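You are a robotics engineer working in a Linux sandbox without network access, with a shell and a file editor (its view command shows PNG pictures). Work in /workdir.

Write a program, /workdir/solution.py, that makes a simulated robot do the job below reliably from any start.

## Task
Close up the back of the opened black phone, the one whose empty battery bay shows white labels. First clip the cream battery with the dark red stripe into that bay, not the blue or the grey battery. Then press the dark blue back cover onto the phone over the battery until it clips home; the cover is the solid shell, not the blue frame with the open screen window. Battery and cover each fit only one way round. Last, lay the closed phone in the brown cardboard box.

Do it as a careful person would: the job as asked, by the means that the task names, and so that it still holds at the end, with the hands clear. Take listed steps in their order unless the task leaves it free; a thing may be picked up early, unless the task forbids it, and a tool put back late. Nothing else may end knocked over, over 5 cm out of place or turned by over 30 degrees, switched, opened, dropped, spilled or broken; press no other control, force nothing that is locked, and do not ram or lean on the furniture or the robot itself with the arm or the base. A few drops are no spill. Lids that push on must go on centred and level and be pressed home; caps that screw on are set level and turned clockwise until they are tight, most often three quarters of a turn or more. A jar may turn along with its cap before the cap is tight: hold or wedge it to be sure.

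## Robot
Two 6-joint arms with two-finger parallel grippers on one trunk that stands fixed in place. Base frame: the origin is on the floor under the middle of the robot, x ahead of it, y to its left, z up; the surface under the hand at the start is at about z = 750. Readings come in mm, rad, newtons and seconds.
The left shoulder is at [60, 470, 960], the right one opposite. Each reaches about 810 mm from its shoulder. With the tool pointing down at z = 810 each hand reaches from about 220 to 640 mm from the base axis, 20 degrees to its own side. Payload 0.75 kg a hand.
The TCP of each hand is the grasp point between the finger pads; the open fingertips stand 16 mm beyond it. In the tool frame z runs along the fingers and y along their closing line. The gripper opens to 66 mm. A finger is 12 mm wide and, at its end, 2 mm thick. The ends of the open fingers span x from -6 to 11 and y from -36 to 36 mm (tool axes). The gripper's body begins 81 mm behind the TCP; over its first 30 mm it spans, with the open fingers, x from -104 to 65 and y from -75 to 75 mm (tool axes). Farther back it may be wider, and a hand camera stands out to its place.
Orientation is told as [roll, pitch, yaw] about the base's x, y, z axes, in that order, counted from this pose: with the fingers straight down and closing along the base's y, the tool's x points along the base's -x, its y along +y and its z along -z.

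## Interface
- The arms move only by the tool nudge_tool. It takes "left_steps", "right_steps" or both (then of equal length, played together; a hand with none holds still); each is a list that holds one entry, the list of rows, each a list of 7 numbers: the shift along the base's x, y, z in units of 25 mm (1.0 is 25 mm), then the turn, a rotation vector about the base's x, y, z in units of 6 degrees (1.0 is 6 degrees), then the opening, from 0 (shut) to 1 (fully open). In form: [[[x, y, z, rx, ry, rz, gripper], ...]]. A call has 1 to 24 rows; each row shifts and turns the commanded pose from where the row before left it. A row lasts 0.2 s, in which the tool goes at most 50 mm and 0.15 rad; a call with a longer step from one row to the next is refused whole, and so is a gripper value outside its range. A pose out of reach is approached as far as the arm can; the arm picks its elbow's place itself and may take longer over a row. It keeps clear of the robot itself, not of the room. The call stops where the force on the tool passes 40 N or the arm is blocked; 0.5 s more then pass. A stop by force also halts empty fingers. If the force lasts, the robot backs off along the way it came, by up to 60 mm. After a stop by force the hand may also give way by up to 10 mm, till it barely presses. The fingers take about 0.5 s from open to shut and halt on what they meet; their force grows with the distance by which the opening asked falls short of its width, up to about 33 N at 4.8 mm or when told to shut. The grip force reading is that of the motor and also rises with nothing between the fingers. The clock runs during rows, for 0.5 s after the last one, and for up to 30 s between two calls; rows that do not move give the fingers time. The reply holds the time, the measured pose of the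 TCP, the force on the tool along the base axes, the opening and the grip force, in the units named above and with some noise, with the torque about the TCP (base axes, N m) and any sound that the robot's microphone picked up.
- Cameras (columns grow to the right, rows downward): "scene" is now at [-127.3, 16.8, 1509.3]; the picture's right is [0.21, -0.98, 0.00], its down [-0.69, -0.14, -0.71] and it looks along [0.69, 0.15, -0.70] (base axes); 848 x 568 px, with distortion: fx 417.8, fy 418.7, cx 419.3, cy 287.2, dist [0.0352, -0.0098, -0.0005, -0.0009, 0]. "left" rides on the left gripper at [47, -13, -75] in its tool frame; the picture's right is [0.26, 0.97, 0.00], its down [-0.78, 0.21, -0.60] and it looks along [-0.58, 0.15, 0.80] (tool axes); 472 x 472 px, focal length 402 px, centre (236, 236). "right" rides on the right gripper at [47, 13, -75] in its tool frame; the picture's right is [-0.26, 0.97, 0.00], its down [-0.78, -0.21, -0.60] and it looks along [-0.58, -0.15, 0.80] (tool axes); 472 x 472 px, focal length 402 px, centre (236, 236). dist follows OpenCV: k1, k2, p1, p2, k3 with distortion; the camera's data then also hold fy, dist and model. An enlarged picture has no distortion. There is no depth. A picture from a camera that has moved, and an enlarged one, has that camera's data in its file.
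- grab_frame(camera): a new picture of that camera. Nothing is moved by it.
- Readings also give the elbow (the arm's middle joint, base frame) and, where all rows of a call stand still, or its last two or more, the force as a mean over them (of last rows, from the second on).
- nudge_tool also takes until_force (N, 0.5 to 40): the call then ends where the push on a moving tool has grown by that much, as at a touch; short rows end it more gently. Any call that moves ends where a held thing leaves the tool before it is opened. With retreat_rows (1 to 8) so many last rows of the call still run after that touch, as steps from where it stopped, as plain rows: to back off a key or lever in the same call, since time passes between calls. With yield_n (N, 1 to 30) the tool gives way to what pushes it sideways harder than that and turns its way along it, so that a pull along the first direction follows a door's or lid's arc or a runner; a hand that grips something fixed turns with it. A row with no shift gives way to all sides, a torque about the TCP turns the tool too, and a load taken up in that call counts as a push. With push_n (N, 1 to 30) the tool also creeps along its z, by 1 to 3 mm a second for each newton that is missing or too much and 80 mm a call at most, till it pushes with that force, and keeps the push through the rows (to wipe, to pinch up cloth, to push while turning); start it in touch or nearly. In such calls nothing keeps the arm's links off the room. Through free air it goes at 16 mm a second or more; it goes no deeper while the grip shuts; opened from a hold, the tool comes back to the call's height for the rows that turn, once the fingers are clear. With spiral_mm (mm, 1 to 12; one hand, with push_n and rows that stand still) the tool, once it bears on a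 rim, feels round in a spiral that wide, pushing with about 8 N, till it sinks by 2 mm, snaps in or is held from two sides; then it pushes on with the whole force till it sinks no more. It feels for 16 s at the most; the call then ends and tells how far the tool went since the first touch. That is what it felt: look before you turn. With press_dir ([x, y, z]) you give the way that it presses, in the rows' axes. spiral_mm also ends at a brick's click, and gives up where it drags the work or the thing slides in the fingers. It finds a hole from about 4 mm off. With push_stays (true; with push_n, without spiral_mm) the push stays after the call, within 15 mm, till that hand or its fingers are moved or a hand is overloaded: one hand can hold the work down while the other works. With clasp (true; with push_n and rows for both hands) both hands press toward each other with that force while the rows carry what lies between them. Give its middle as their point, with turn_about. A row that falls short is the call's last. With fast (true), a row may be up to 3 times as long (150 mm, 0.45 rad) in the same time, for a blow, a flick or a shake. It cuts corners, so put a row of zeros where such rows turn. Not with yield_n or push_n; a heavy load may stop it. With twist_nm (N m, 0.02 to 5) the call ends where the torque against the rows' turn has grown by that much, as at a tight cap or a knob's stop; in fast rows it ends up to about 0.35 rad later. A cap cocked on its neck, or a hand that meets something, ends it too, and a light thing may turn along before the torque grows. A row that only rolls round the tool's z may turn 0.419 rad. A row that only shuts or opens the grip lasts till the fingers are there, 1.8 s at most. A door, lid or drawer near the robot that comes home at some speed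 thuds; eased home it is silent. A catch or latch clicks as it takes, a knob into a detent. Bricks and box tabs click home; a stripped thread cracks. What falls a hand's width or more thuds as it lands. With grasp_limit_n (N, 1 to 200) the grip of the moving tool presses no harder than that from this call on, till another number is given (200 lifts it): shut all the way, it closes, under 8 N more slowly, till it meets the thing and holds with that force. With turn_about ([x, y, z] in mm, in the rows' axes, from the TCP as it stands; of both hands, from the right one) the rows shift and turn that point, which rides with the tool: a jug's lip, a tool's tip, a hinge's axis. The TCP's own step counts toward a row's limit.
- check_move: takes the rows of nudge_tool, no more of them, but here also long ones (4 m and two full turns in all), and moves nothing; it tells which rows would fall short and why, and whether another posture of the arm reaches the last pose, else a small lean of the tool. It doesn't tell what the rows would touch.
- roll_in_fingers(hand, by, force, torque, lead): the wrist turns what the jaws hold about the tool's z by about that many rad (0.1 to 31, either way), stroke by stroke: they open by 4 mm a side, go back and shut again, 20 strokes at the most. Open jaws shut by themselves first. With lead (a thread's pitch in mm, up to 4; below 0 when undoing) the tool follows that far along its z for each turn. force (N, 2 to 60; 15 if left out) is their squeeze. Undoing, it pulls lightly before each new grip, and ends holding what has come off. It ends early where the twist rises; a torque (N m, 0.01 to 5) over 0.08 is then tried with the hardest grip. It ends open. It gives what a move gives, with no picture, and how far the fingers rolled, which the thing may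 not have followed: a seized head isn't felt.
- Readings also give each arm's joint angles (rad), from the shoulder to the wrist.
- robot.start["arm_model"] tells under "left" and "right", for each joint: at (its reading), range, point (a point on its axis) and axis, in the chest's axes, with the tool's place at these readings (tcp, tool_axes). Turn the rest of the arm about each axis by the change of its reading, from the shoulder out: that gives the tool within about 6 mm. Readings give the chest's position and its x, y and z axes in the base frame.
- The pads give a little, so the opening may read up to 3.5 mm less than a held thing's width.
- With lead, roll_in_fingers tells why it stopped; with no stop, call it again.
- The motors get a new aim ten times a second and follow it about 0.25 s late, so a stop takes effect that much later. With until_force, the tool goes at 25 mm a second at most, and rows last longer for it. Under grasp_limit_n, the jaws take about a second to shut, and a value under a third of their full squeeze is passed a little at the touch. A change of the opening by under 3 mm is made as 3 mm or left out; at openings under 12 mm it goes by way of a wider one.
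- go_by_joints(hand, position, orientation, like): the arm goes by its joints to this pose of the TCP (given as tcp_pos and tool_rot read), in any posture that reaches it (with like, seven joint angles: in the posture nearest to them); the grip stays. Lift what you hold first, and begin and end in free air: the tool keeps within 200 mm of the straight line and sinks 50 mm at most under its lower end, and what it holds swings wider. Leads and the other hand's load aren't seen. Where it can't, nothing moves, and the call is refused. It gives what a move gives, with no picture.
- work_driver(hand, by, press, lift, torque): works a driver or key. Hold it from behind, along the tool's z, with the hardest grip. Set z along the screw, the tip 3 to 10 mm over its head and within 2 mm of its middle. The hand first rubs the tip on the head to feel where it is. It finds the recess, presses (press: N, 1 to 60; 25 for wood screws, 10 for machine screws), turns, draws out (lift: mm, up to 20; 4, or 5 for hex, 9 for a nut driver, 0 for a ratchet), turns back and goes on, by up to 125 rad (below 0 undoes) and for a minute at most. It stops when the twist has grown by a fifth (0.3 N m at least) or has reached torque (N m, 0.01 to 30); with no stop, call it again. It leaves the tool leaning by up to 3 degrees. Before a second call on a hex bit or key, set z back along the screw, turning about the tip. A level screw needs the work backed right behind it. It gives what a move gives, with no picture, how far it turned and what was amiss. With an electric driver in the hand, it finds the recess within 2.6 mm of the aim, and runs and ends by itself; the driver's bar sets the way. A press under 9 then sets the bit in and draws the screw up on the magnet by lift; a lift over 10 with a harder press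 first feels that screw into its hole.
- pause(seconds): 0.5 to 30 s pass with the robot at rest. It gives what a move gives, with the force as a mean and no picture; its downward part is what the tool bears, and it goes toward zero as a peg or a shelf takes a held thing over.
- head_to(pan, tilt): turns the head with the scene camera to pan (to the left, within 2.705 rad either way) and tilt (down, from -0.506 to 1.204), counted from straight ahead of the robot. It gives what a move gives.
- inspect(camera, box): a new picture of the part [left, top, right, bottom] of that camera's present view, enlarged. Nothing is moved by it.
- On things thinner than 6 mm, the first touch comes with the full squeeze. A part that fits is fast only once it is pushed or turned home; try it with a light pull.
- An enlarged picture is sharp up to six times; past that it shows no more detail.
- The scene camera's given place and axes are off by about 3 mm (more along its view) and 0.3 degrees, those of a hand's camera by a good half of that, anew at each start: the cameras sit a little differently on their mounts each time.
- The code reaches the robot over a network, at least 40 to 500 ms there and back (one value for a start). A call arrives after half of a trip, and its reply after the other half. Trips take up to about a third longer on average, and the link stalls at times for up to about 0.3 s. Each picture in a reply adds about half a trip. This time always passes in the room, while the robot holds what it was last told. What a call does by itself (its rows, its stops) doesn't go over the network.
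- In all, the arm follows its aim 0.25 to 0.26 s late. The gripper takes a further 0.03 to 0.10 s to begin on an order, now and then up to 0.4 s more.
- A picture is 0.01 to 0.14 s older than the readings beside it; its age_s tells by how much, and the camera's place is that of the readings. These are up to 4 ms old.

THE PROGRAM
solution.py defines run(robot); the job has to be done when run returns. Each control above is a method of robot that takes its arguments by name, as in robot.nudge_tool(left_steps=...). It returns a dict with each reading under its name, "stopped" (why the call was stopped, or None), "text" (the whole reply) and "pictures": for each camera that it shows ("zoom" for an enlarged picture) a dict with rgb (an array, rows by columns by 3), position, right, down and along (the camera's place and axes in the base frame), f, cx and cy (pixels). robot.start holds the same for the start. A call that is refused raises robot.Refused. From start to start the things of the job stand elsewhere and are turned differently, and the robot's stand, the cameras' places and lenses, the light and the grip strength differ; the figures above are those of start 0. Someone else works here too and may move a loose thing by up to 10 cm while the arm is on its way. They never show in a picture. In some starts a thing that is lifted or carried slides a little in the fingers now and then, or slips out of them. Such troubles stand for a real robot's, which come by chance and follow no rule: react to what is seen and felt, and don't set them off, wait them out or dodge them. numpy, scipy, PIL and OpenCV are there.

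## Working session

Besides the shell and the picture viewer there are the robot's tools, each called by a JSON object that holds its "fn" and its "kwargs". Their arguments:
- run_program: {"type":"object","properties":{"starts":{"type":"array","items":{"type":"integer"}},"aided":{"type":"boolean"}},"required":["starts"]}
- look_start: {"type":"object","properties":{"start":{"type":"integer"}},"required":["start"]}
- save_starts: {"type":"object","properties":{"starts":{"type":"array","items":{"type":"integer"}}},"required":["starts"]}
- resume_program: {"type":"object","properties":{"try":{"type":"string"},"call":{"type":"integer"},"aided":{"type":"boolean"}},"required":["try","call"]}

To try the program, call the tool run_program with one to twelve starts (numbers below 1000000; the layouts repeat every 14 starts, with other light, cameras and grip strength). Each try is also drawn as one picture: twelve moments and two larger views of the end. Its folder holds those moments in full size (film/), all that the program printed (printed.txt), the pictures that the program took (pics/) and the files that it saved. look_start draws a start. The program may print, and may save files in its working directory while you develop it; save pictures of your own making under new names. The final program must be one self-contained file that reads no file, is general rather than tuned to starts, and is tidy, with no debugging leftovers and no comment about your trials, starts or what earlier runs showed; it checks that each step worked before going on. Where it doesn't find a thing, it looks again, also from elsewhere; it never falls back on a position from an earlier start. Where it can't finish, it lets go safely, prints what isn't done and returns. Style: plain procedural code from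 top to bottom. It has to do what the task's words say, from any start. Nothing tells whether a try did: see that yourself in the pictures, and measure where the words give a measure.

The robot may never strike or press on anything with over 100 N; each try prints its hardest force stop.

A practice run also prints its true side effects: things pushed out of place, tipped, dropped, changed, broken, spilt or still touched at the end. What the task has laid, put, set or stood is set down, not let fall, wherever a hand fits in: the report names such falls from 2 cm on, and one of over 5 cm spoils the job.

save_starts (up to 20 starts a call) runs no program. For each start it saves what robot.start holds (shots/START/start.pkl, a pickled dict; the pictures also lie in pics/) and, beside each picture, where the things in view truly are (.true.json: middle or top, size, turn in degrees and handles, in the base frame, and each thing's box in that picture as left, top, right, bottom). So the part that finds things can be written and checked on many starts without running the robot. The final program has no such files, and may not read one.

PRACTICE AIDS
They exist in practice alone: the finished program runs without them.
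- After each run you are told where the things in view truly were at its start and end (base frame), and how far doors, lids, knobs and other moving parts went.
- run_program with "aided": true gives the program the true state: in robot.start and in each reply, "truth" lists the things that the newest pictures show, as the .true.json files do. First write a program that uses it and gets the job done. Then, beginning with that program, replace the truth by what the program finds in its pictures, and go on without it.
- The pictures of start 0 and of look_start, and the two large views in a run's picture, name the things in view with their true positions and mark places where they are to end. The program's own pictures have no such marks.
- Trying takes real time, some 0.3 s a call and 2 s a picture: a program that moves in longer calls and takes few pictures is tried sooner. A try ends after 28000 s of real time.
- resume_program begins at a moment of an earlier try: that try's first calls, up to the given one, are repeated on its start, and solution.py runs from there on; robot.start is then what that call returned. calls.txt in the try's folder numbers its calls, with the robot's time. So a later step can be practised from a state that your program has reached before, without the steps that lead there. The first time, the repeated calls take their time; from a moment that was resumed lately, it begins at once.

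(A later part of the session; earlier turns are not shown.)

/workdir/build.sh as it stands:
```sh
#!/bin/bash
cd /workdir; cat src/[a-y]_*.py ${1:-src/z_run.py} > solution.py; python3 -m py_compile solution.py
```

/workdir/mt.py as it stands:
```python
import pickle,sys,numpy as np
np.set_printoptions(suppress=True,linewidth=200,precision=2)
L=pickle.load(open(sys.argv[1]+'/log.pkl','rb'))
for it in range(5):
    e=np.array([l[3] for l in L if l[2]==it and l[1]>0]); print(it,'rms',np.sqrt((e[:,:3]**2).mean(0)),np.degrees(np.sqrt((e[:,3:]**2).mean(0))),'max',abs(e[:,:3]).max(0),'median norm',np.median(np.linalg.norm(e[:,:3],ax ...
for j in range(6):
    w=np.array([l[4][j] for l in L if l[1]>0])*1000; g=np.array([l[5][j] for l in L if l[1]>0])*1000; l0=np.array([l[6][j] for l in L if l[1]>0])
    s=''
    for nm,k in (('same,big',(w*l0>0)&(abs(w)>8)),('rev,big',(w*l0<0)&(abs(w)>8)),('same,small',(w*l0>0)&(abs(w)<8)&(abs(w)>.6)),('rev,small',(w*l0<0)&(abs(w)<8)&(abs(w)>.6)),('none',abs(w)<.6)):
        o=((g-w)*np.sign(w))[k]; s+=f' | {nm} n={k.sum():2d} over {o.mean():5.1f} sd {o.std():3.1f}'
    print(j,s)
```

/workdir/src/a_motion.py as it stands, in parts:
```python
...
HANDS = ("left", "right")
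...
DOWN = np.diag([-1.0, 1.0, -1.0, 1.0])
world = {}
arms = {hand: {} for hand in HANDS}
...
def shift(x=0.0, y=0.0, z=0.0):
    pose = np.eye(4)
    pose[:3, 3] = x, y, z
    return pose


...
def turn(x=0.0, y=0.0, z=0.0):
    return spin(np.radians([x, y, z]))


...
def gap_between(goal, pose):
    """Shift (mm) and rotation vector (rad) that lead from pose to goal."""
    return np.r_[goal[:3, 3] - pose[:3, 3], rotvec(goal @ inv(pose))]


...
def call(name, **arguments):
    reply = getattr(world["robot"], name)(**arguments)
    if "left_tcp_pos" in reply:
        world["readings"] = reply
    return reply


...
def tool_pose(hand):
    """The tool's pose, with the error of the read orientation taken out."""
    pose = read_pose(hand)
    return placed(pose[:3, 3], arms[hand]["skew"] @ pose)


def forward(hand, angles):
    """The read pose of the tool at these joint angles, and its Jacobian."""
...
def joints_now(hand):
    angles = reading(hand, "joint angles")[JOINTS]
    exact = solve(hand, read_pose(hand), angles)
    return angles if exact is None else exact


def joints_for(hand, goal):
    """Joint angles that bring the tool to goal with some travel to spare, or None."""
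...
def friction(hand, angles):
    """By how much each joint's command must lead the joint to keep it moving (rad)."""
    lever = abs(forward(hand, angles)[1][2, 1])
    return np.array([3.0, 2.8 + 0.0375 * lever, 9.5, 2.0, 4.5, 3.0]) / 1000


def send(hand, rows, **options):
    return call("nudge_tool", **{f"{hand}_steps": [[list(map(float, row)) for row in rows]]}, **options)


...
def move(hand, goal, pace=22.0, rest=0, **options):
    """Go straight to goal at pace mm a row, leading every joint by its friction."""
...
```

```bash
cd /workdir && python3 mt.py runs/008_start2; sed -n 1,45p runs/008_start2/out.txt | cut -c1-220; head -c 1500 runs/008_start2/calls.txt
```

```text
0 rms [1.25 1.61 1.67] [0.25 0.22 0.24] max [3.86 4.53 2.99] median norm 2.2639265775032573
1 rms [0.95 1.41 1.97] [0.31 0.23 0.23] max [1.93 4.05 5.66] median norm 1.7201624228611787
2 rms [0.95 1.33 2.1 ] [0.32 0.22 0.18] max [2.53 2.98 4.46] median norm 2.0259574999479892
3 rms [1.08 1.56 1.92] [0.34 0.21 0.19] max [2.57 5.42 5.09] median norm 1.7411992154730027
4 rms [1.03 1.22 1.76] [0.26 0.22 0.22] max [2.33 2.68 3.46] median norm 1.9271927861906306
0  | same,big n=14 over   1.4 sd 1.3 | rev,big n= 8 over  -0.9 sd 2.6 | same,small n=25 over   0.1 sd 1.3 | rev,small n=56 over   0.1 sd 1.5 | none n=27 over  -0.5 sd 1.2
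1  | same,big n=10 over   1.7 sd 4.3 | rev,big n=11 over  -1.1 sd 3.9 | same,small n=46 over   1.0 sd 2.5 | rev,small n=48 over  -1.5 sd 2.7 | none n=15 over  -0.7 sd 3.0
2  | same,big n=13 over   1.9 sd 8.3 | rev,big n=41 over   3.9 sd 7.8 | same,small n=31 over   2.2 sd 4.5 | rev,small n=40 over   3.5 sd 5.8 | none n= 5 over  -5.5 sd 4.0
3  | same,big n= 9 over  -0.1 sd 1.9 | rev,big n=12 over  -0.9 sd 2.1 | same,small n=66 over   0.4 sd 2.6 | rev,small n=23 over   0.2 sd 2.4 | none n=20 over   0.1 sd 1.8
4  | same,big n=18 over  -1.1 sd 6.0 | rev,big n=26 over   2.0 sd 7.5 | same,small n=43 over   2.6 sd 4.6 | rev,small n=36 over   3.0 sd 4.9 | none n= 7 over  -1.3 sd 5.1
5  | same,big n=14 over   0.5 sd 4.4 | rev,big n=14 over  -1.2 sd 5.3 | same,small n=58 over   1.3 sd 3.7 | rev,small n=35 over   0.9 sd 3.1 | none n= 9 over   0.8 sd 2.1
left 0 0 [ 0.6 -2.8  3.8] [-0.5  0.2 -0.2] want [  71.6  296.3   55.2  270.1 -419.5  -44.8] got [  72.3  296.4   67.8  263.3 -428.4  -40.2] None 5.5
left 0 1 [ 0.8 -0.8  1.2] [-0.3 -0.1 -0.2] want [ -0.6  -0.1 -12.6   6.9   8.9  -4.6] got [ 0.7  0.5 -9.9  4.2  8.9  2.3] None 6.7
left 0 2 [-0.3 -0.2  0.3] [ 0.  -0.2 -0.1] want [-1.3 -0.6 -2.7  2.6 -0.  -7. ] got [-3.3  0.6 -3.4  6.1  1.2 -9.1] None 7.8
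left 0 3 [ 0.4 -0.7  1.9] [ 0.  -0.2 -0.2] want [ 2.  -1.2  0.7 -3.5 -1.2  2.2] got [ 0.7 -0.2  6.4  0.9 -6.6  0.7] None 9.0
left 0 4 [-1.3  1.1 -2.1] [0.2 0.  0.2] want [ 1.3 -1.  -5.7 -4.4  5.4  1.5] got [ -0.4  -0.8 -13.7  -3.2  10.8  -2.9] None 10.1
left 1 0 [ 3.9 -2.2  2.7] [-0.4 -0.2  0.3] want [   9.2  103.1 -220.9  -43.5  218.5   45.6] got [  13.5   99.6 -204.6  -44.3  214.7   44.3] None 12.0
left 1 1 [-0.5  0.1  0.7] [-0.1 -0.2 -0.4] want [ -4.4   3.6 -16.3   0.8   3.8   1.3] got [ -6.1   7.7 -21.    3.2   7.2   6.7] None 13.2
left 1 2 [ 0.3 -0.8  3. ] [-0.3 -0.2 -0.2] want [ 1.7 -4.1  4.7 -2.4 -3.4 -5.4] got [ 1.2  1.4  5.3 -2.2 -3.2 -1.6] None 14.3
left 1 3 [ 0.2 -1.7  1.9] [-0.2 -0.   0.1] want [ 0.5 -5.5 -0.6 -0.3 -0.2 -3.8] got [-0.2 -6.   6.7 -2.3 -3.5 -5.9] None 15.5
left 1 4 [-0.3 -0.3 -1.1] [0.  0.  0.1] want [ 0.7  0.4 -7.3  2.   3.3  2. ] got [ 0.2 -1.4 -8.   1.1  5.5  0.8] None 16.6
left 2 0 [ 0.6 -0.6 -0.5] [-0.2 -0.   0.1] want [  22.2  -87.4  181.6  -16.2 -171.    25.7] got [  23.   -89.   182.4  -17.6 -167.5   26.2] None 18.4
left 2 1 [-0.3  1.1 -0.3] [ 0.4  0.1 -0.2] want [-0.8  1.6 -0.8  1.4 -3.5 -0.5] got [ -1.    0.3   1.    5.1 -10.8  -0.9] None 19.5
left 2 2 [-0.2 -0.2 -0.4] [ 0.1 -0.1 -0.2] want [ 0.3  1.3 -1.8 -3.7  7.3  0.4] got [-1.2 -0.4  0.2 -0.8  5.8  1.6] None 20.7
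left 2 3 [-0.1  0.  -0.3] [0.  0.2 0.1] want [ 1.5  1.8 -2.  -2.9  1.5 -1.2] got [ 2.4  0.2 -0.8 -5.8 -0.4 -0.4] None 21.8
left 2 4 [-0.7 -0.1 -0.5] [ 0.1 -0.   0.2] want [-1.   1.5 -1.2  2.9  1.9 -0.7] got [-2.9  1.2 -2.3  4.9  2.8 -6.4] None 22.9
left 3 0 [-0.8  1.1 -0.4] [ 0.  -0.1  0.2] want [  12.1   38.2 -104.6   11.1   99.3  -37.4] got [  11.4   43.2 -114.8   11.9  105.8  -40.4] None 24.5
left 3 1 [ 0.1 -0.7  2.9] [-0.  -0.1  0. ] want [ 0.7 -4.9 10.2 -0.9 -6.5  3. ] got [ -0.4  -1.8  15.2   1.4 -12.2  -0.7] None 25.7
left 3 2 [-0.5  0.7 -2.4] [ 0.1 -0.   0.1] want [ 1.2 -3.1 -5.  -2.2  5.7  3.6] got [  0.4  -4.2 -11.3  -1.   11.9   1.8] None 26.8
left 3 3 [-0.4  1.1 -1. ] [-0.1  0.2 -0.5] want [ 0.8  1.1  6.3 -1.2 -6.2  1.8] got [ 2.8  1.7  1.  -5.7 -4.9 14.5] None 27.9
left 3 4 [ 0.5  0.6 -0.3] [-0.   0.2  0.7] want [ -2.   -0.6   5.3   4.5  -1.2 -12.6] got [  0.7   0.1   2.4   0.8   0.7 -19.7] None 29.1
left 4 0 [ 0.2 -1.8  1.5] [ 0.  -0.3  0.1] want [-33.8  -6.4  27.5 -23.7 -35.4 -15.1] got [-37.4  -7.3  35.1 -18.  -37.8 -22.5] None 30.9
left 4 1 [-0.4  0.3 -2.4] [-0.   0.2 -0. ] want [ 3.6  0.9 -7.6 -5.7  2.4  7.4] got [  4.4  -2.1 -11.2  -9.3   6.8  11.2] None 32.0
left 4 2 [-0.9 -0.6 -0.6] [ 0.  -0.   0.1] want [-0.8  3.   3.6  3.6 -4.4 -3.8] got [-3.3  2.4  2.6  4.5 -2.1 -7.4] None 33.1
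left 4 3 [ 0.2 -0.3  0.2] [-0.3  0.1 -0. ] want [ 2.6  0.6  0.9 -0.9 -2.3  3.6] got [ 3.9  1.3 -0.2 -5.1  0.3  7.4] None 34.3
left 4 4 [-1.2 -1.3 -0. ] [-0.3  0.1 -0.2] want [-1.4 -0.7  1.1  4.2 -2.6 -3.9] got [-3.4 -1.   1.   0.  -0.2  0.6] None 35.5
left 5 0 [-1.2  2.4 -0.6] [ 0.4  0.3 -0. ] want [  9.   12.3 -18.2  79.8  -7.7 -20.8] got [  9.8  14.6 -24.6  79.8 -12.7 -21. ] None 37.3
left 5 1 [ 1.8 -2.1  1.3] [-0.5 -0.4  0.1] want [-0.8 -2.3  6.4  0.   5.   0.2] got [-0.7 -1.5  9.4  0.6 13.7 -0.3] None 38.4
left 5 2 [-1.8  0.8 -0.7] [ 0.6  0.3 -0.2] want [-0.1 -0.8 -3.1 -0.6 -8.7  0.5] got [ -2.7  -4.    0.8   2.2 -20.3  -2.3] None 39.6
left 5 3 [ 0.6 -0.1 -1.1] [-0.  -0.1 -0.2] want [ 2.6  3.2 -3.8 -2.7 11.6  2.8] got [ 3.1  0.2 -2.1 -2.  12.7  7.5] None 40.8
left 5 4 [-0.3  1.  -0.7] [0.3 0.2 0.1] want [-0.5  3.1 -1.7 -0.8 -1.1 -4.7] got [ 0.   1.8 -1.9 -0.3 -5.2 -7.5] None 41.9
left 6 0 [ 1.4 -2.   2.4] [-0.2 -0.   0.1] want [ 22.9  -1.7  13.  -47.8  49.   48.9] got [ 23.8  -3.7  25.3 -49.   42.8  47.5] None 43.5
left 6 1 [-1.8  0.9 -2.4] [ 0.2  0.1 -0.3] want [ -0.8   2.  -12.2   1.2   6.3   1.4] got [ -3.3   1.8 -20.5   1.5  11.2   4.8] None 44.6
left 6 2 [ 0.2 -1.   1.2] [-0.1 -0.2 -0.1] want [ 2.5  0.1  8.3 -0.3 -4.9 -3.4] got [ 1.2  0.7 11.8  1.  -5.7 -3.4] None 45.8
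left 6 3 [-1.5  1.7 -4.3] [0.2 0.1 0.2] want [ 1.2 -0.6 -3.5 -1.3  0.8 -0.1] got [  0.5  -0.8 -18.7  -2.7  13.3  -1.8] None 46.9
left 6 4 [ 1.8 -0.8  2.8] [-0.2 -0.1 -0.3] want [  0.7   0.2  15.2   1.4 -12.5   1.8] got [  3.1   0.9  24.    1.3 -19.2   8.5] None 48.1
left 7 0 [ 0.6  2.1 -1.8] [0.2 0.3 0. ] want [-23.2  -1.5 -38.1  16.8  -4.8 -16.5] got [-19.   -2.8 -42.5  14.2  -5.8 -11.8] None 49.8
left 7 1 [ 1.9 -2.3  5.7] [-0.7 -0.5  0.1] want [-4.2  1.3  4.5  2.6  1.  -4.7] got [-3.5  9.3 10.   2.4  3.  -5.6] None 51.0
left 7 2 [-0.2 -0.2  4.5] [-0.  -0.2 -0.1] want [-0.8 -8.  -5.5  0.2 -1.9  0.8] got [-2.2 -0.3 -3.2  3.8 -8.7 -2.6] None 52.4
left 7 3 [-0.3  0.2  0.7] [ 0.1 -0.1 -0.4] want [ 1.5 -7.7 -2.4 -3.6  6.8  3.4] got [ 0.5 -6.5 -1.8 -1.1  4.   7.3] None 53.6
left 7 4 [-0.2  0.3 -2.1] [ 0.3  0.  -0. ] want [ 1.  -1.2 -0.6 -2.5  2.8 -3.9] got [-0.  -5.5  0.2  0.6  2.4 -6.2] None 54.8
left 8 0 [ 0.9 -1.5 -2.1] [-0.   0.2  0.2] want [   9.2  -74.   153.9   -3.  -119.2  -11.6] got [  10.   -83.2  162.3   -5.8 -119.6  -12.9] None 56.5
left 8 1 [-1.8  3.1 -0.8] [ 0.4  0.2 -0.2] want [-0.8  9.2 -8.4  2.8  0.4  1.4] got [ -0.7  14.3 -19.9   3.3  -1.4   3.6] None 57.7
left 8 2 [ 1.6 -2.2  1.9] [-0.5 -0.3 -0.1] want [-0.1 -5.1 11.6 -0.5  1.9 -2.2] got [ 0.3 -4.6 17.2 -1.6  5.8  2.2] None 58.8
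left 8 3 [-1.   0.2 -1. ] [0.  0.1 0. ] want [-0.4 -0.5 -5.7  1.1 -4.  -4.4] got [-1.9 -0.5 -9.3  0.3 -1.3 -5. ] None 59.9
left 8 4 [ 0.3 -0.  -0. ] [0.2 0.2 0. ] want [ 1.5  0.   3.7  0.8 -2.7  0.6] got [ 2.2 -2.8  8.7  0.5 -8.8 -0.6] None 61.1
1 2.7 s nudge_tool
2 5.5 s nudge_tool
3 6.7 s nudge_tool
4 7.8 s nudge_tool
5 9.0 s nudge_tool
6 10.1 s nudge_tool
7 12.0 s nudge_tool
8 13.2 s nudge_tool
9 14.3 s nudge_tool
10 15.5 s nudge_tool
11 16.6 s nudge_tool
12 18.4 s nudge_tool
13 19.5 s nudge_tool
14 20.7 s nudge_tool
15 21.8 s nudge_tool
16 22.9 s nudge_tool
17 24.5 s nudge_tool
18 25.7 s nudge_tool
19 26.8 s nudge_tool
20 27.9 s nudge_tool
21 29.1 s nudge_tool
22 30.9 s nudge_tool
23 32.0 s nudge_tool
24 33.1 s nudge_tool
25 34.3 s nudge_tool
26 35.5 s nudge_tool
27 37.3 s nudge_tool
28 38.4 s nudge_tool
29 39.6 s nudge_tool
30 40.8 s nudge_tool
31 41.9 s nudge_tool
32 43.5 s nudge_tool
33 44.6 s nudge_tool
34 45.8 s nudge_tool
35 46.9 s nudge_tool
36 48.1 s nudge_tool
37 49.8 s nudge_tool
38 51.0 s nudge_tool
39 52.4 s nudge_tool
40 53.6 s nudge_tool
41 54.8 s nudge_tool
42 56.5 s nudge_tool
43 57.7 s nudge_tool
44 58.8 s nudge_tool
45 59.9 s nudge_tool
46 61.1 s nudge_tool
47 62.9 s nudge_tool
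48 64.0 s nudge_tool
49 65.2 s nudge_tool
50 66.3 s nudge_tool
51 67.5 s nudge_tool
52 68.7 s nudge_tool
53 69.8 s nudge_tool
54 71.0 s nudge_tool
55 72.1 s nudge_tool
56 73.4 s nudge_tool
57 75.1 s nudge_tool
58 76.3 s nudge_tool
59 77.5 s nudge_tool
60 78.6 s nudge_tool
61 79.8 s nudge_tool
62 81.6 s nudge_tool
63 82.7 s nudge_tool
64 83.9 s nudge_tool
65 85.0 s nudge_tool
66 86.2 s nudge_tool
67 87.8 s nudge_tool
68 88.9 s nudge_tool
69 90.1 s nudge_tool
70 91.3 s nudge_tool
71 92.4 s nudge_tool
72 96.2 s nudge_tool
73
```

```bash
cd /workdir && cat > mains/noise_test.py <<'EOF'

import sys,pickle
def run(robot):
    sys.stdout=open('out.txt','w'); np.set_printoptions(suppress=True,linewidth=200,precision=1)
    world.update(robot=robot,readings=robot.start)
    for h in HANDS: arms[h].update(skew=np.eye(4),lead=np.zeros(6),opening=66.)
    h='right'
    move('left',shift(300,330,950)@DOWN)
    base=shift(300,0,850)@DOWN
    move(h,base,rest=2)
    def show(tag,fn,n=8):
        E=[];Q=[]
        for i in range(n):
            r=fn(i); e=-gap_between(base,tool_pose(h)); E.append(np.r_[e[:3],np.degrees(e[3:])*10]); Q.append(joints_now(h)*1000)
        E=np.array(E);Q=np.array(Q)
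        print(tag,'mean',E.mean(0),'sd',E.std(0),'qsd',Q.std(0),r['time']); print(E[:,:3].T)
    R=lambda x=0,y=0,z=0:[x/25,y/25,z/25,0,0,0,1.]
    show('still',lambda i:send(h,[R()]))
    show('tiny',lambda i:send(h,[R(z=0.01*(-1)**i)]))
    show('tiny0.3',lambda i:send(h,[R(z=0.3*(-1)**i)]))
    show('outback 10 fast',lambda i:send(h,[R(z=10),R(),R(z=-10)]))
    show('outback 10 slow',lambda i:send(h,[R(z=10),R()]+[R(z=-1)]*10))
    show('outback 20 slow +rest',lambda i:send(h,[R(z=20),R()]+[R(z=-2)]*10+[R()]*4))
    show('outback until',lambda i:send(h,[R(z=20),R()]+[R(z=-2)]*10,until_force=30))
    show('pause',lambda i:call('pause',seconds=1.))
    show('joints',lambda i:call('go_by_joints',hand=h,position=[300,0,850+20*(i%2)],orientation=[0,0,0]))
    show('joints same',lambda i:call('go_by_joints',hand=h,position=[300,0,850],orientation=[0,0,0]))
    show('ramp z',lambda i:send(h,[R(z=-1)]),20)
    show('ramp x',lambda i:send(h,[R(x=1)]),20)
    print(world['readings']['text'])
    sys.stdout.flush()
EOF
./build.sh mains/noise_test.py
```

```text
(no output)
```

{"fn": "run_program", "kwargs": {"starts": [2]}}

```text
start 2: the program ran to its end; ended at 194 s after 122 calls; force stops 0; side effects: none; picture: runs/009_start2/film.png
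truly, at the start (base frame, mm): opened keypad phone middle [311.0, -18.0, 756.0], turned 81.0 degrees; box for repaired phones top [557.0, -44.0, 752.0], turned -10.0 degrees; phone back cover middle [350.0, 150.0, 781.0], turned 90.0 degrees; solder wire spool middle [366.0, 150.0, 763.0], turned 90.0 degrees; cream phone battery middle [350.0, -100.0, 788.0], turned 90.0 degrees; hot air station flex middle [463.0, 118.0, 757.0]; hot air heat knob middle [419.0, -252.0, 808.0], turned to -0.0 degrees (shut -120.0, open 120.0); small transformer middle [354.0, -101.0, 767.0], turned 90.0 degrees; hot air switch middle [424.0, -295.0, 807.0], turned to 12.0 degrees (shut 12.0, open -12.0); grey phone battery middle [495.0, 200.0, 753.0], turned 172.0 degrees; hot air station middle [495.0, -266.0, 817.0], turned -90.0 degrees; hot air station plug middle [460.0, 350.0, 783.0], turned 90.0 degrees; blue phone battery middle [555.0, 175.0, 753.0], turned -160.0 degrees; hot air handpiece middle [534.0, -188.0, 795.0], turned -180.0 degrees; hot air cradle middle [543.0, -188.0, 780.0], turned 90.0 degrees; box for repaired phones middle [557.0, -44.0, 780.0], turned -10.0 degrees
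truly, at the end (base frame, mm): opened keypad phone middle [311.0, -18.0, 756.0], turned 81.0 degrees; cream phone battery middle [350.0, -100.0, 788.0], turned 90.0 degrees; small transformer middle [354.0, -101.0, 767.0], turned 90.0 degrees; phone back cover middle [350.0, 150.0, 781.0], turned 90.0 degrees; solder wire spool middle [366.0, 150.0, 763.0], turned 90.0 degrees; hot air station flex middle [463.0, 118.0, 757.0]; hot air station plug middle [460.0, 350.0, 783.0], turned 90.0 degrees; green flux lid middle [280.0, 480.0, 771.0], turned 90.0 degrees; flux jar middle [280.0, 480.0, 762.0], turned 90.0 degrees; box for repaired phones middle [557.0, -44.0, 780.0], turned -10.0 degrees; charging hub plug middle [460.0, 447.0, 783.0], turned 90.0 degrees; hot air heat knob middle [419.0, -252.0, 808.0], turned to -0.0 degrees (shut -120.0, open 120.0); grey phone battery middle [495.0, 200.0, 753.0], turned 172.0 degrees; hot air handpiece middle [534.0, -188.0, 795.0], turned -180.0 degrees; hot air cradle middle [543.0, -188.0, 780.0], turned 90.0 degrees; blue phone battery middle [555.0, 175.0, 753.0], turned -160.0 degrees
truly, parts that move: hot air heat knob turns from -120 (shut) to 120 (open) degrees: -0 at the start, -0 to -0 on the way, -0 at the end; hot air switch turns from 12 (shut) to -12 (open) degrees: 12 at the start, 12 to 12 on the way, 12 at the end
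```

```bash
cd /workdir && cat $(ls -d runs/* | tail -1)/out.txt
```

```text
still mean [-2.4 -4.6 -6.8 -5.7  1.4 -0.3] sd [0.1 0.4 0.1 0.7 0.5 0.5] qsd [0.3 0.8 1.2 0.3 1.4 0.5] 13.6
[[-2.6 -2.5 -2.4 -2.4 -2.4 -2.4 -2.4 -2.4]
 [-5.3 -5.2 -5.  -4.5 -4.4 -4.3 -4.2 -4.1]
 [-6.7 -6.7 -6.7 -6.8 -6.8 -6.9 -6.9 -7. ]]
tiny mean [-2.5 -3.9 -7.3 -5.2  0.6  0. ] sd [0.  0.1 0.2 0.  0.6 0. ] qsd [0.5 0.4 0.4 0.9 0.9 0.8] 21.3
[[-2.4 -2.4 -2.5 -2.5 -2.5 -2.5 -2.5 -2.5]
 [-4.  -4.1 -4.  -3.9 -3.9 -3.8 -3.8 -3.7]
 [-7.1 -7.1 -7.1 -7.2 -7.3 -7.4 -7.5 -7.6]]
tiny0.3 mean [-2.3 -3.  -7.8 -5.   0.   0. ] sd [0.  0.4 0.3 0.4 0.  0. ] qsd [0.3 1.7 2.6 0.3 1.  0.3] 28.8
[[-2.3 -2.3 -2.3 -2.3 -2.3 -2.3 -2.2 -2.2]
 [-3.6 -3.5 -3.4 -3.2 -2.9 -2.8 -2.5 -2.4]
 [-7.8 -7.8 -7.8 -7.7 -7.3 -7.7 -8.2 -8.2]]
outback 10 fast mean [-1.7 -0.3 -5.6 -2.7 -1.  -0.9] sd [0.2 0.6 0.6 1.2 0.7 0.5] qsd [0.6 0.9 1.8 0.5 2.7 1.4] 39.5
[[-1.7 -1.4 -1.6 -2.1 -1.9 -1.7 -1.4 -1.9]
 [-1.4 -0.3 -0.3 -0.8 -0.3 -0.   0.6  0.3]
 [-6.  -4.4 -5.4 -5.7 -5.8 -5.8 -5.1 -6.4]]
outback 10 slow mean [-2.2 -0.4 -7.3 -4.  -0.4 -0.1] sd [0.2 0.3 0.4 0.8 0.5 0.4] qsd [0.3 1.  1.4 0.7 1.7 0.7] 65.0
[[-2.1 -2.2 -2.6 -2.5 -2.  -2.1 -2.3 -2.1]
 [-0.1 -0.7 -0.7 -0.6 -0.  -0.1 -0.5 -0.1]
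 [-6.7 -6.7 -7.8 -7.1 -7.4 -7.5 -7.7 -7.8]]
outback 20 slow +rest mean [-2.  -0.2 -8.  -3.6 -0.7 -0.7] sd [0.4 0.4 0.6 0.8 0.6 0.6] qsd [0.7 0.5 2.1 0.6 1.9 0.4] 96.5
[[-2.2 -1.9 -2.7 -1.8 -1.6 -1.5 -1.8 -2.2]
 [ 0.1  0.5 -0.6  0.1 -0.1 -0.1 -0.3 -0.8]
 [-7.  -7.3 -8.9 -7.8 -8.2 -8.1 -8.1 -8.8]]
outback until mean [-1.8  0.2 -7.3 -2.3 -0.8 -1.1] sd [0.3 0.5 0.7 0.7 0.6 0. ] qsd [0.4 0.4 2.7 0.7 1.4 0.6] 126.5
[[-1.2 -2.  -1.9 -1.5 -1.7 -1.7 -2.1 -2.1]
 [ 1.3 -0.3 -0.5  0.3  0.4  0.5 -0.   0.2]
 [-6.2 -8.3 -8.3 -6.9 -6.8 -6.8 -7.9 -7.5]]
pause mean [-2.6 -0.8 -9.3 -4.4  0.4  0. ] sd [0.3 0.3 0.8 0.8 0.6 0. ] qsd [0.3 1.  2.1 0.7 1.5 0.5] 140.3
[[ -2.1  -2.2  -2.7  -2.8  -2.6  -2.7  -2.7  -2.8]
 [ -0.1  -0.3  -0.7  -0.9  -0.9  -1.   -1.1  -1. ]
 [ -7.9  -8.3  -9.   -9.4  -9.5  -9.8 -10.  -10.3]]
joints mean [ -2.9  -3.7  -4.6 -16.4   6.8  -0.9] sd [1.2 2.2 2.5 7.5 4.  0.4] qsd [ 0.9  0.7  8.6  0.7 21.5  0.7] 148.3
[[ -3.9  -3.8  -1.4  -3.8  -1.5  -3.9  -1.5  -3.8]
 [ -3.4  -5.4  -1.   -5.6  -1.1  -5.9  -1.1  -6.3]
 [-10.1  -2.   -5.   -2.8  -5.8  -2.6  -5.4  -3. ]]
joints same mean [-1.2 -1.4 -6.  -8.6  2.6 -1.1] sd [0.1 0.4 0.7 0.6 0.5 0. ] qsd [0.3 0.6 2.  0.7 1.4 0.5] 156.0
[[-1.  -1.1 -1.1 -1.2 -1.2 -1.3 -1.3 -1.3]
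 [-0.9 -1.  -1.2 -1.4 -1.5 -1.6 -1.9 -2. ]
 [-4.5 -5.4 -5.7 -5.9 -6.2 -6.4 -6.7 -6.9]]
ramp z mean [ -1.   -2.1 -14.9  -7.4   2.5  -1.1] sd [0.4 0.6 5.2 1.3 0.7 0. ] qsd [ 0.5  7.5  5.8  0.5 12.8  0.6] 174.8
[[ -1.3  -1.2  -0.9  -0.9  -1.2  -1.2  -1.6  -1.6  -1.3  -1.3  -1.4  -1.3  -1.2  -1.2  -0.6  -0.5  -0.3  -0.3  -0.5  -0.4]
 [ -2.   -1.7  -1.3  -1.3  -2.   -2.   -2.6  -2.7  -2.8  -2.8  -3.1  -2.9  -2.7  -2.6  -1.4  -1.6  -1.1  -1.2  -1.7  -1.8]
 [ -7.1  -7.3  -7.6  -8.8 -10.1 -10.5 -12.2 -12.5 -13.2 -14.2 -16.2 -16.7 -17.4 -18.1 -18.3 -19.6 -20.3 -21.1 -23.3 -23.5]]
ramp x mean [  7.7  -2.8 -26.4  -8.8   3.5  -0.9] sd [5.2 0.5 0.8 0.5 0.6 0.4] qsd [ 8.6 10.1 17.9  0.6  8.5  8.3] 193.4
[[ -0.5   0.6   1.2   1.3   2.9   3.5   4.    5.7   6.5   6.9   8.2   9.2   9.5  11.3  11.8  12.   13.7  14.4  15.   16.7]
 [ -2.1  -2.3  -2.8  -3.2  -3.8  -2.9  -3.   -3.7  -2.8  -2.8  -3.5  -2.2  -2.3  -2.6  -3.2  -3.1  -2.5  -2.7  -2.9  -2.5]
 [-24.7 -24.7 -25.  -26.9 -26.9 -26.8 -27.2 -26.7 -26.3 -26.2 -26.9 -26.4 -26.1 -25.5 -26.2 -26.1 -27.  -26.9 -26.9 -27.7]]
time: 193.4
left_tcp_pos: [299.0, 330.4, 956.9]
left_tool_rot: [-0.016, -0.003, 0.002]
left_contact_force: [0.1, -0.9, -0.1]
left_torque: [0.03, 0.0, 0.02]
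left_opening: 65.9
left_grip_force: 0.1
left_joint angles: [0.52, -0.211, 0.0, 2.155, 0.012, 1.189, 0.517]
left_elbow: [55.9, 471.9, 1265.8]
right_tcp_pos: [316.7, -2.5, 822.3]
right_tool_rot: [-0.016, 0.007, -0.002]
right_contact_force: [-12.6, -21.0, 1.6]
right_torque: [0.34, -0.19, -0.08]
right_opening: 65.9
right_grip_force: 0.1
right_joint angles: [1.068, 0.796, 0.0, 1.134, -0.002, 1.229, 1.07]
right_elbow: [182.9, -246.0, 1127.0]
right joints allow a turn about the tool's z of: [1.92, -4.014]
chest position: [0.2, -0.0, 960.0]
chest axes: [[1.0, 0.0, 0.0], [0.0, 1.0, 0.0], [0.0, 0.0, 1.0]]
head pan, tilt: [-0.26, 0.906]
```

```bash
cd /workdir && cat > mains/fine_test.py <<'EOF'

import sys,pickle
def fine(hand, goal, alpha, nrows, st):
    first, last = joints_now(hand), joints_for(hand, goal)
    width = friction(hand, last)*alpha
    J = forward(hand,last)[1]
    want = last-first
    effect = np.maximum(norm(J[:3],axis=0),60)*abs(want)
    # st: estimated lead
    new = np.where(effect>0.25, np.sign(want)*width, st['lead'])
    step = np.where(effect>0.25, want,0) + new - st['lead']
    a=forward(hand,first)[0]; b=forward(hand,first+step)[0]
    g=gap_between(b,a)
    w=np.array([2,3,3,2,1.,.5])[:nrows] if nrows>1 else np.ones(1); w=w/w.sum()
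    r=send(hand,[[*(g[:3]*k/25),*(np.degrees(g[3:])*k/6),1.] for k in w])
    got=joints_now(hand)-first
    st['lead']=np.clip(st['lead']+step-got,-width,width)
    return r
def run(robot):
    sys.stdout=open('out.txt','w'); np.set_printoptions(suppress=True,linewidth=200,precision=1)
    world.update(robot=robot,readings=robot.start)
    for h in HANDS: arms[h].update(skew=np.eye(4),lead=np.zeros(6),opening=66.)
    rng=np.random.default_rng(1); LOG=[]
    h='right'
    move('left',shift(300,330,950)@DOWN)
    base=shift(300,0,850)@turn(8,10)@DOWN
    for alpha,nrows in ((0,1),(0,6),(.5,6),(.8,6)):
        E=[]
        for k in range(8):
            goal=shift(*rng.uniform(-1,1,3)*[12,12,12])@base@turn(*rng.uniform(-3,3,3))
            move(h,goal,pace=6 if k else 22)
            st={'lead':np.clip(arms[h]['lead'],-friction(h,joints_now(h))*alpha,friction(h,joints_now(h))*alpha)}
            es=[gap_between(goal,tool_pose(h))]
            for it in range(8):
                r=fine(h,goal,alpha,nrows,st)
                es.append(gap_between(goal,tool_pose(h)))
            E.append(es)
            arms[h]['lead']=st['lead']
        E=np.array(E)
        print(alpha,nrows,r['time']); print(norm(E[:,:,:3],axis=2)); print('median',np.median(norm(E[:,:,:3],axis=2),0), 'rot',np.degrees(np.median(norm(E[:,:,3:],axis=2),0))*10)
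    sys.stdout.flush()
EOF
./build.sh mains/fine_test.py
```

```text
(no output)
```

{"fn": "run_program", "kwargs": {"starts": [2]}}

```text
start 2: the program ran to its end; ended at 487 s after 289 calls; force stops 0; side effects: none; picture: runs/010_start2/film.png
truly, at the start (base frame, mm): opened keypad phone middle [311.0, -18.0, 756.0], turned 81.0 degrees; box for repaired phones top [557.0, -44.0, 752.0], turned -10.0 degrees; phone back cover middle [350.0, 150.0, 781.0], turned 90.0 degrees; solder wire spool middle [366.0, 150.0, 763.0], turned 90.0 degrees; cream phone battery middle [350.0, -100.0, 788.0], turned 90.0 degrees; hot air station flex middle [463.0, 118.0, 757.0]; hot air heat knob middle [419.0, -252.0, 808.0], turned to -0.0 degrees (shut -120.0, open 120.0); small transformer middle [354.0, -101.0, 767.0], turned 90.0 degrees; hot air switch middle [424.0, -295.0, 807.0], turned to 12.0 degrees (shut 12.0, open -12.0); grey phone battery middle [495.0, 200.0, 753.0], turned 172.0 degrees; hot air station middle [495.0, -266.0, 817.0], turned -90.0 degrees; hot air station plug middle [460.0, 350.0, 783.0], turned 90.0 degrees; blue phone battery middle [555.0, 175.0, 753.0], turned -160.0 degrees; hot air handpiece middle [534.0, -188.0, 795.0], turned -180.0 degrees; hot air cradle middle [543.0, -188.0, 780.0], turned 90.0 degrees; box for repaired phones middle [557.0, -44.0, 780.0], turned -10.0 degrees
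truly, at the end (base frame, mm): opened keypad phone middle [311.0, -18.0, 756.0], turned 81.0 degrees; cream phone battery middle [350.0, -100.0, 788.0], turned 90.0 degrees; small transformer middle [354.0, -101.0, 767.0], turned 90.0 degrees; phone back cover middle [350.0, 150.0, 781.0], turned 90.0 degrees; solder wire spool middle [366.0, 150.0, 763.0], turned 90.0 degrees; hot air station flex middle [463.0, 118.0, 757.0]; hot air station plug middle [460.0, 350.0, 783.0], turned 90.0 degrees; green flux lid middle [280.0, 480.0, 771.0], turned 90.0 degrees; flux jar middle [280.0, 480.0, 762.0], turned 90.0 degrees; charging hub plug middle [460.0, 447.0, 783.0], turned 90.0 degrees; box for repaired phones middle [557.0, -44.0, 780.0], turned -10.0 degrees; hot air heat knob middle [419.0, -252.0, 808.0], turned to -0.0 degrees (shut -120.0, open 120.0); grey phone battery middle [495.0, 200.0, 753.0], turned 172.0 degrees; hot air handpiece middle [534.0, -188.0, 795.0], turned -180.0 degrees; hot air cradle middle [543.0, -188.0, 780.0], turned 90.0 degrees; black phone charger middle [460.0, 544.0, 792.0], turned 90.0 degrees
truly, parts that move: hot air heat knob turns from -120 (shut) to 120 (open) degrees: -0 at the start, -0 to -0 on the way, -0 at the end; hot air switch turns from 12 (shut) to -12 (open) degrees: 12 at the start, 12 to 12 on the way, 12 at the end
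```

```bash
cd /workdir && cat $(ls -d runs/* | tail -1)/out.txt
```

```text
0 1 78.0
[[10.6  1.9  1.8  1.7  0.7  0.6  1.8  4.3  4.4]
 [ 1.7  1.5  2.7  3.6  2.7  2.9  3.1  3.5  3.5]
 [ 6.2  5.9  5.7  5.6  5.2  2.1  1.6  0.6  1.6]
 [ 9.8  9.6 10.1  3.7  3.3  5.3  4.8  4.4  4.3]
 [ 6.1  2.8  2.2  2.3  3.5  3.8  4.9  4.7  4. ]
 [11.6  6.1  5.9  9.   1.3  1.6  1.9  1.7  4. ]
 [ 8.   2.9  1.3  0.9  1.   1.3  2.9  4.2  5.1]
 [ 5.7  0.8  2.6  4.9  5.   4.6  4.   2.4  1.5]]
median [7.1 2.8 2.6 3.7 3.  2.5 3.  3.8 4. ] rot [7.  4.9 2.8 5.6 3.9 3.7 3.4 2.9 3.6]
0 6 214.1
[[13.1  1.8  1.4  0.7  1.9  3.5  3.9  0.5  1.9]
 [ 3.1  4.1  9.6  8.5  2.5  3.1  2.4  1.6  1.6]
 [ 8.9  6.   1.3  3.3  2.2  2.7  3.4  3.9  4.4]
 [ 5.6  6.5  7.4  7.2  0.8  1.7  4.8  5.7  1.9]
 [ 4.3  2.2  1.7  2.2  2.9  3.   3.2  4.2  3.3]
 [ 5.9  1.7  2.9  5.1  5.3  2.7  2.5  4.5  2.4]
 [11.9  4.6  4.8  7.3  4.7  2.8  3.1  3.5  3.6]
 [ 2.5  0.5  1.4  2.5  2.7  3.9  4.5  4.6  3.2]]
median [5.7 3.1 2.3 4.2 2.6 2.9 3.3 4.  2.8] rot [6.9 5.1 3.7 4.1 3.9 3.1 3.4 4.9 4.9]
0.5 6 350.9
[[11.4 12.1  0.9  0.7  0.5  2.4  2.6  3.   0.8]
 [ 8.3  3.1  2.7  4.3  4.7  2.8  1.1  0.5  0.2]
 [ 5.7  1.1  1.8  2.4  1.4  1.6  1.5  1.9  3.2]
 [ 3.6  2.2  2.6  4.4  1.4  3.   1.5  2.3  4.1]
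 [ 2.6  1.   1.7  1.7  2.7  2.3  1.5  1.9  1.8]
 [ 1.6  1.8  1.7  2.2  2.4  3.2  1.   2.7  1.2]
 [ 5.6  1.5  4.1  2.1  2.1  1.5  2.8  3.3  5.9]
 [ 1.   1.2  3.2  3.2  3.6  4.7  0.7  0.9  3. ]]
median [4.6 1.7 2.2 2.3 2.2 2.6 1.5 2.1 2.4] rot [3.9 3.8 2.3 2.7 3.1 3.5 2.3 2.7 2.8]
0.8 6 487.2
[[4.9 1.4 2.1 1.6 2.8 0.6 0.5 1.1 2.7]
 [1.  2.  2.  2.3 0.6 2.2 2.3 2.5 1. ]
 [3.5 1.9 2.4 0.5 1.3 2.2 3.8 0.8 0.4]
 [2.2 3.2 1.1 0.9 1.7 2.3 2.4 0.9 1. ]
 [0.6 3.5 1.2 2.8 0.3 1.5 2.7 2.9 3.5]
 [1.4 0.8 2.  2.5 1.5 5.2 4.  2.6 4.7]
 [1.7 1.7 2.9 2.6 2.4 3.1 1.7 0.7 0.6]
 [3.  5.6 3.5 1.2 2.2 1.8 1.5 1.8 1.3]]
median [1.9 2.  2.1 2.  1.6 2.2 2.4 1.5 1.2] rot [3.8 3.1 3.7 2.9 2.5 2.8 3.  2.7 2.2]
```

```bash
cd /workdir && cat > mains/joint_test.py <<'EOF'

import sys,pickle
def run(robot):
    sys.stdout=open('out.txt','w'); np.set_printoptions(suppress=True,linewidth=250,precision=1)
    world.update(robot=robot,readings=robot.start)
    for h in HANDS: arms[h].update(skew=np.eye(4),lead=np.zeros(6),opening=66.)
    h='right'
    move('left',shift(300,330,950)@DOWN)
    base=shift(300,0,880)@DOWN
    move(h,base,rest=2)
    call('pause',seconds=20.)
    q0=joints_now(h); qc=q0.copy()
    def step(j,d,n=1):
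        nonlocal qc
        q=qc.copy(); q[j]+=d/1000
        g=gap_between(forward(h,q)[0],forward(h,qc)[0]); qc=q
        return send(h,[[*(g[:3]/25/n),*(np.degrees(g[3:])/6/n),1.]]*n)
    for j,d,N in ((1,-3,16),(1,3,26),(1,-3,24),(2,2,14),(2,-2,20),(2,2,20),(0,1,10),(0,-1,14)):
        out=[]
        for i in range(N):
            r=step(j,d); out.append(np.r_[(qc-q0)[j],joints_now(h)-q0]*1000)
        print('joint',j,d,r['time']); print(np.array(out).T)
    out=[]
    for i in range(10):
        call('pause',seconds=2.); out.append((joints_now(h)-q0)*1000)
    print(np.array(out).T,(qc-q0)*1000)
    sys.stdout.flush()
EOF
./build.sh mains/joint_test.py
```

```text
(no output)
```

{"fn": "run_program", "kwargs": {"starts": [2]}}

```text
start 2: the program ran to its end; ended at 190 s after 157 calls; force stops 0; side effects: none; picture: runs/011_start2/film.png
truly, at the start (base frame, mm): opened keypad phone middle [311.0, -18.0, 756.0], turned 81.0 degrees; box for repaired phones top [557.0, -44.0, 752.0], turned -10.0 degrees; phone back cover middle [350.0, 150.0, 781.0], turned 90.0 degrees; solder wire spool middle [366.0, 150.0, 763.0], turned 90.0 degrees; cream phone battery middle [350.0, -100.0, 788.0], turned 90.0 degrees; hot air station flex middle [463.0, 118.0, 757.0]; hot air heat knob middle [419.0, -252.0, 808.0], turned to -0.0 degrees (shut -120.0, open 120.0); small transformer middle [354.0, -101.0, 767.0], turned 90.0 degrees; hot air switch middle [424.0, -295.0, 807.0], turned to 12.0 degrees (shut 12.0, open -12.0); grey phone battery middle [495.0, 200.0, 753.0], turned 172.0 degrees; hot air station middle [495.0, -266.0, 817.0], turned -90.0 degrees; hot air station plug middle [460.0, 350.0, 783.0], turned 90.0 degrees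; blue phone battery middle [555.0, 175.0, 753.0], turned -160.0 degrees; hot air handpiece middle [534.0, -188.0, 795.0], turned -180.0 degrees; hot air cradle middle [543.0, -188.0, 780.0], turned 90.0 degrees; box for repaired phones middle [557.0, -44.0, 780.0], turned -10.0 degrees
truly, at the end (base frame, mm): opened keypad phone middle [311.0, -18.0, 756.0], turned 81.0 degrees; box for repaired phones top [557.0, -44.0, 752.0], turned -10.0 degrees; cream phone battery middle [350.0, -100.0, 788.0], turned 90.0 degrees; small transformer middle [354.0, -101.0, 767.0], turned 90.0 degrees; phone back cover middle [350.0, 150.0, 781.0], turned 90.0 degrees; solder wire spool middle [366.0, 150.0, 763.0], turned 90.0 degrees; hot air station plug middle [460.0, 350.0, 783.0], turned 90.0 degrees; green flux lid middle [280.0, 480.0, 771.0], turned 90.0 degrees; hot air station flex middle [463.0, 118.0, 757.0]; flux jar middle [280.0, 480.0, 762.0], turned 90.0 degrees; charging hub plug middle [460.0, 447.0, 783.0], turned 90.0 degrees; hot air heat knob middle [419.0, -252.0, 808.0], turned to -0.0 degrees (shut -120.0, open 120.0); box for repaired phones middle [557.0, -44.0, 780.0], turned -10.0 degrees; black phone charger middle [460.0, 544.0, 792.0], turned 90.0 degrees; grey phone battery middle [495.0, 200.0, 753.0], turned 172.0 degrees; hot air handpiece middle [534.0, -188.0, 795.0], turned -180.0 degrees
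truly, parts that move: hot air heat knob turns from -120 (shut) to 120 (open) degrees: -0 at the start, -0 to -0 on the way, -0 at the end; hot air switch turns from 12 (shut) to -12 (open) degrees: 12 at the start, 12 to 12 on the way, 12 at the end
```

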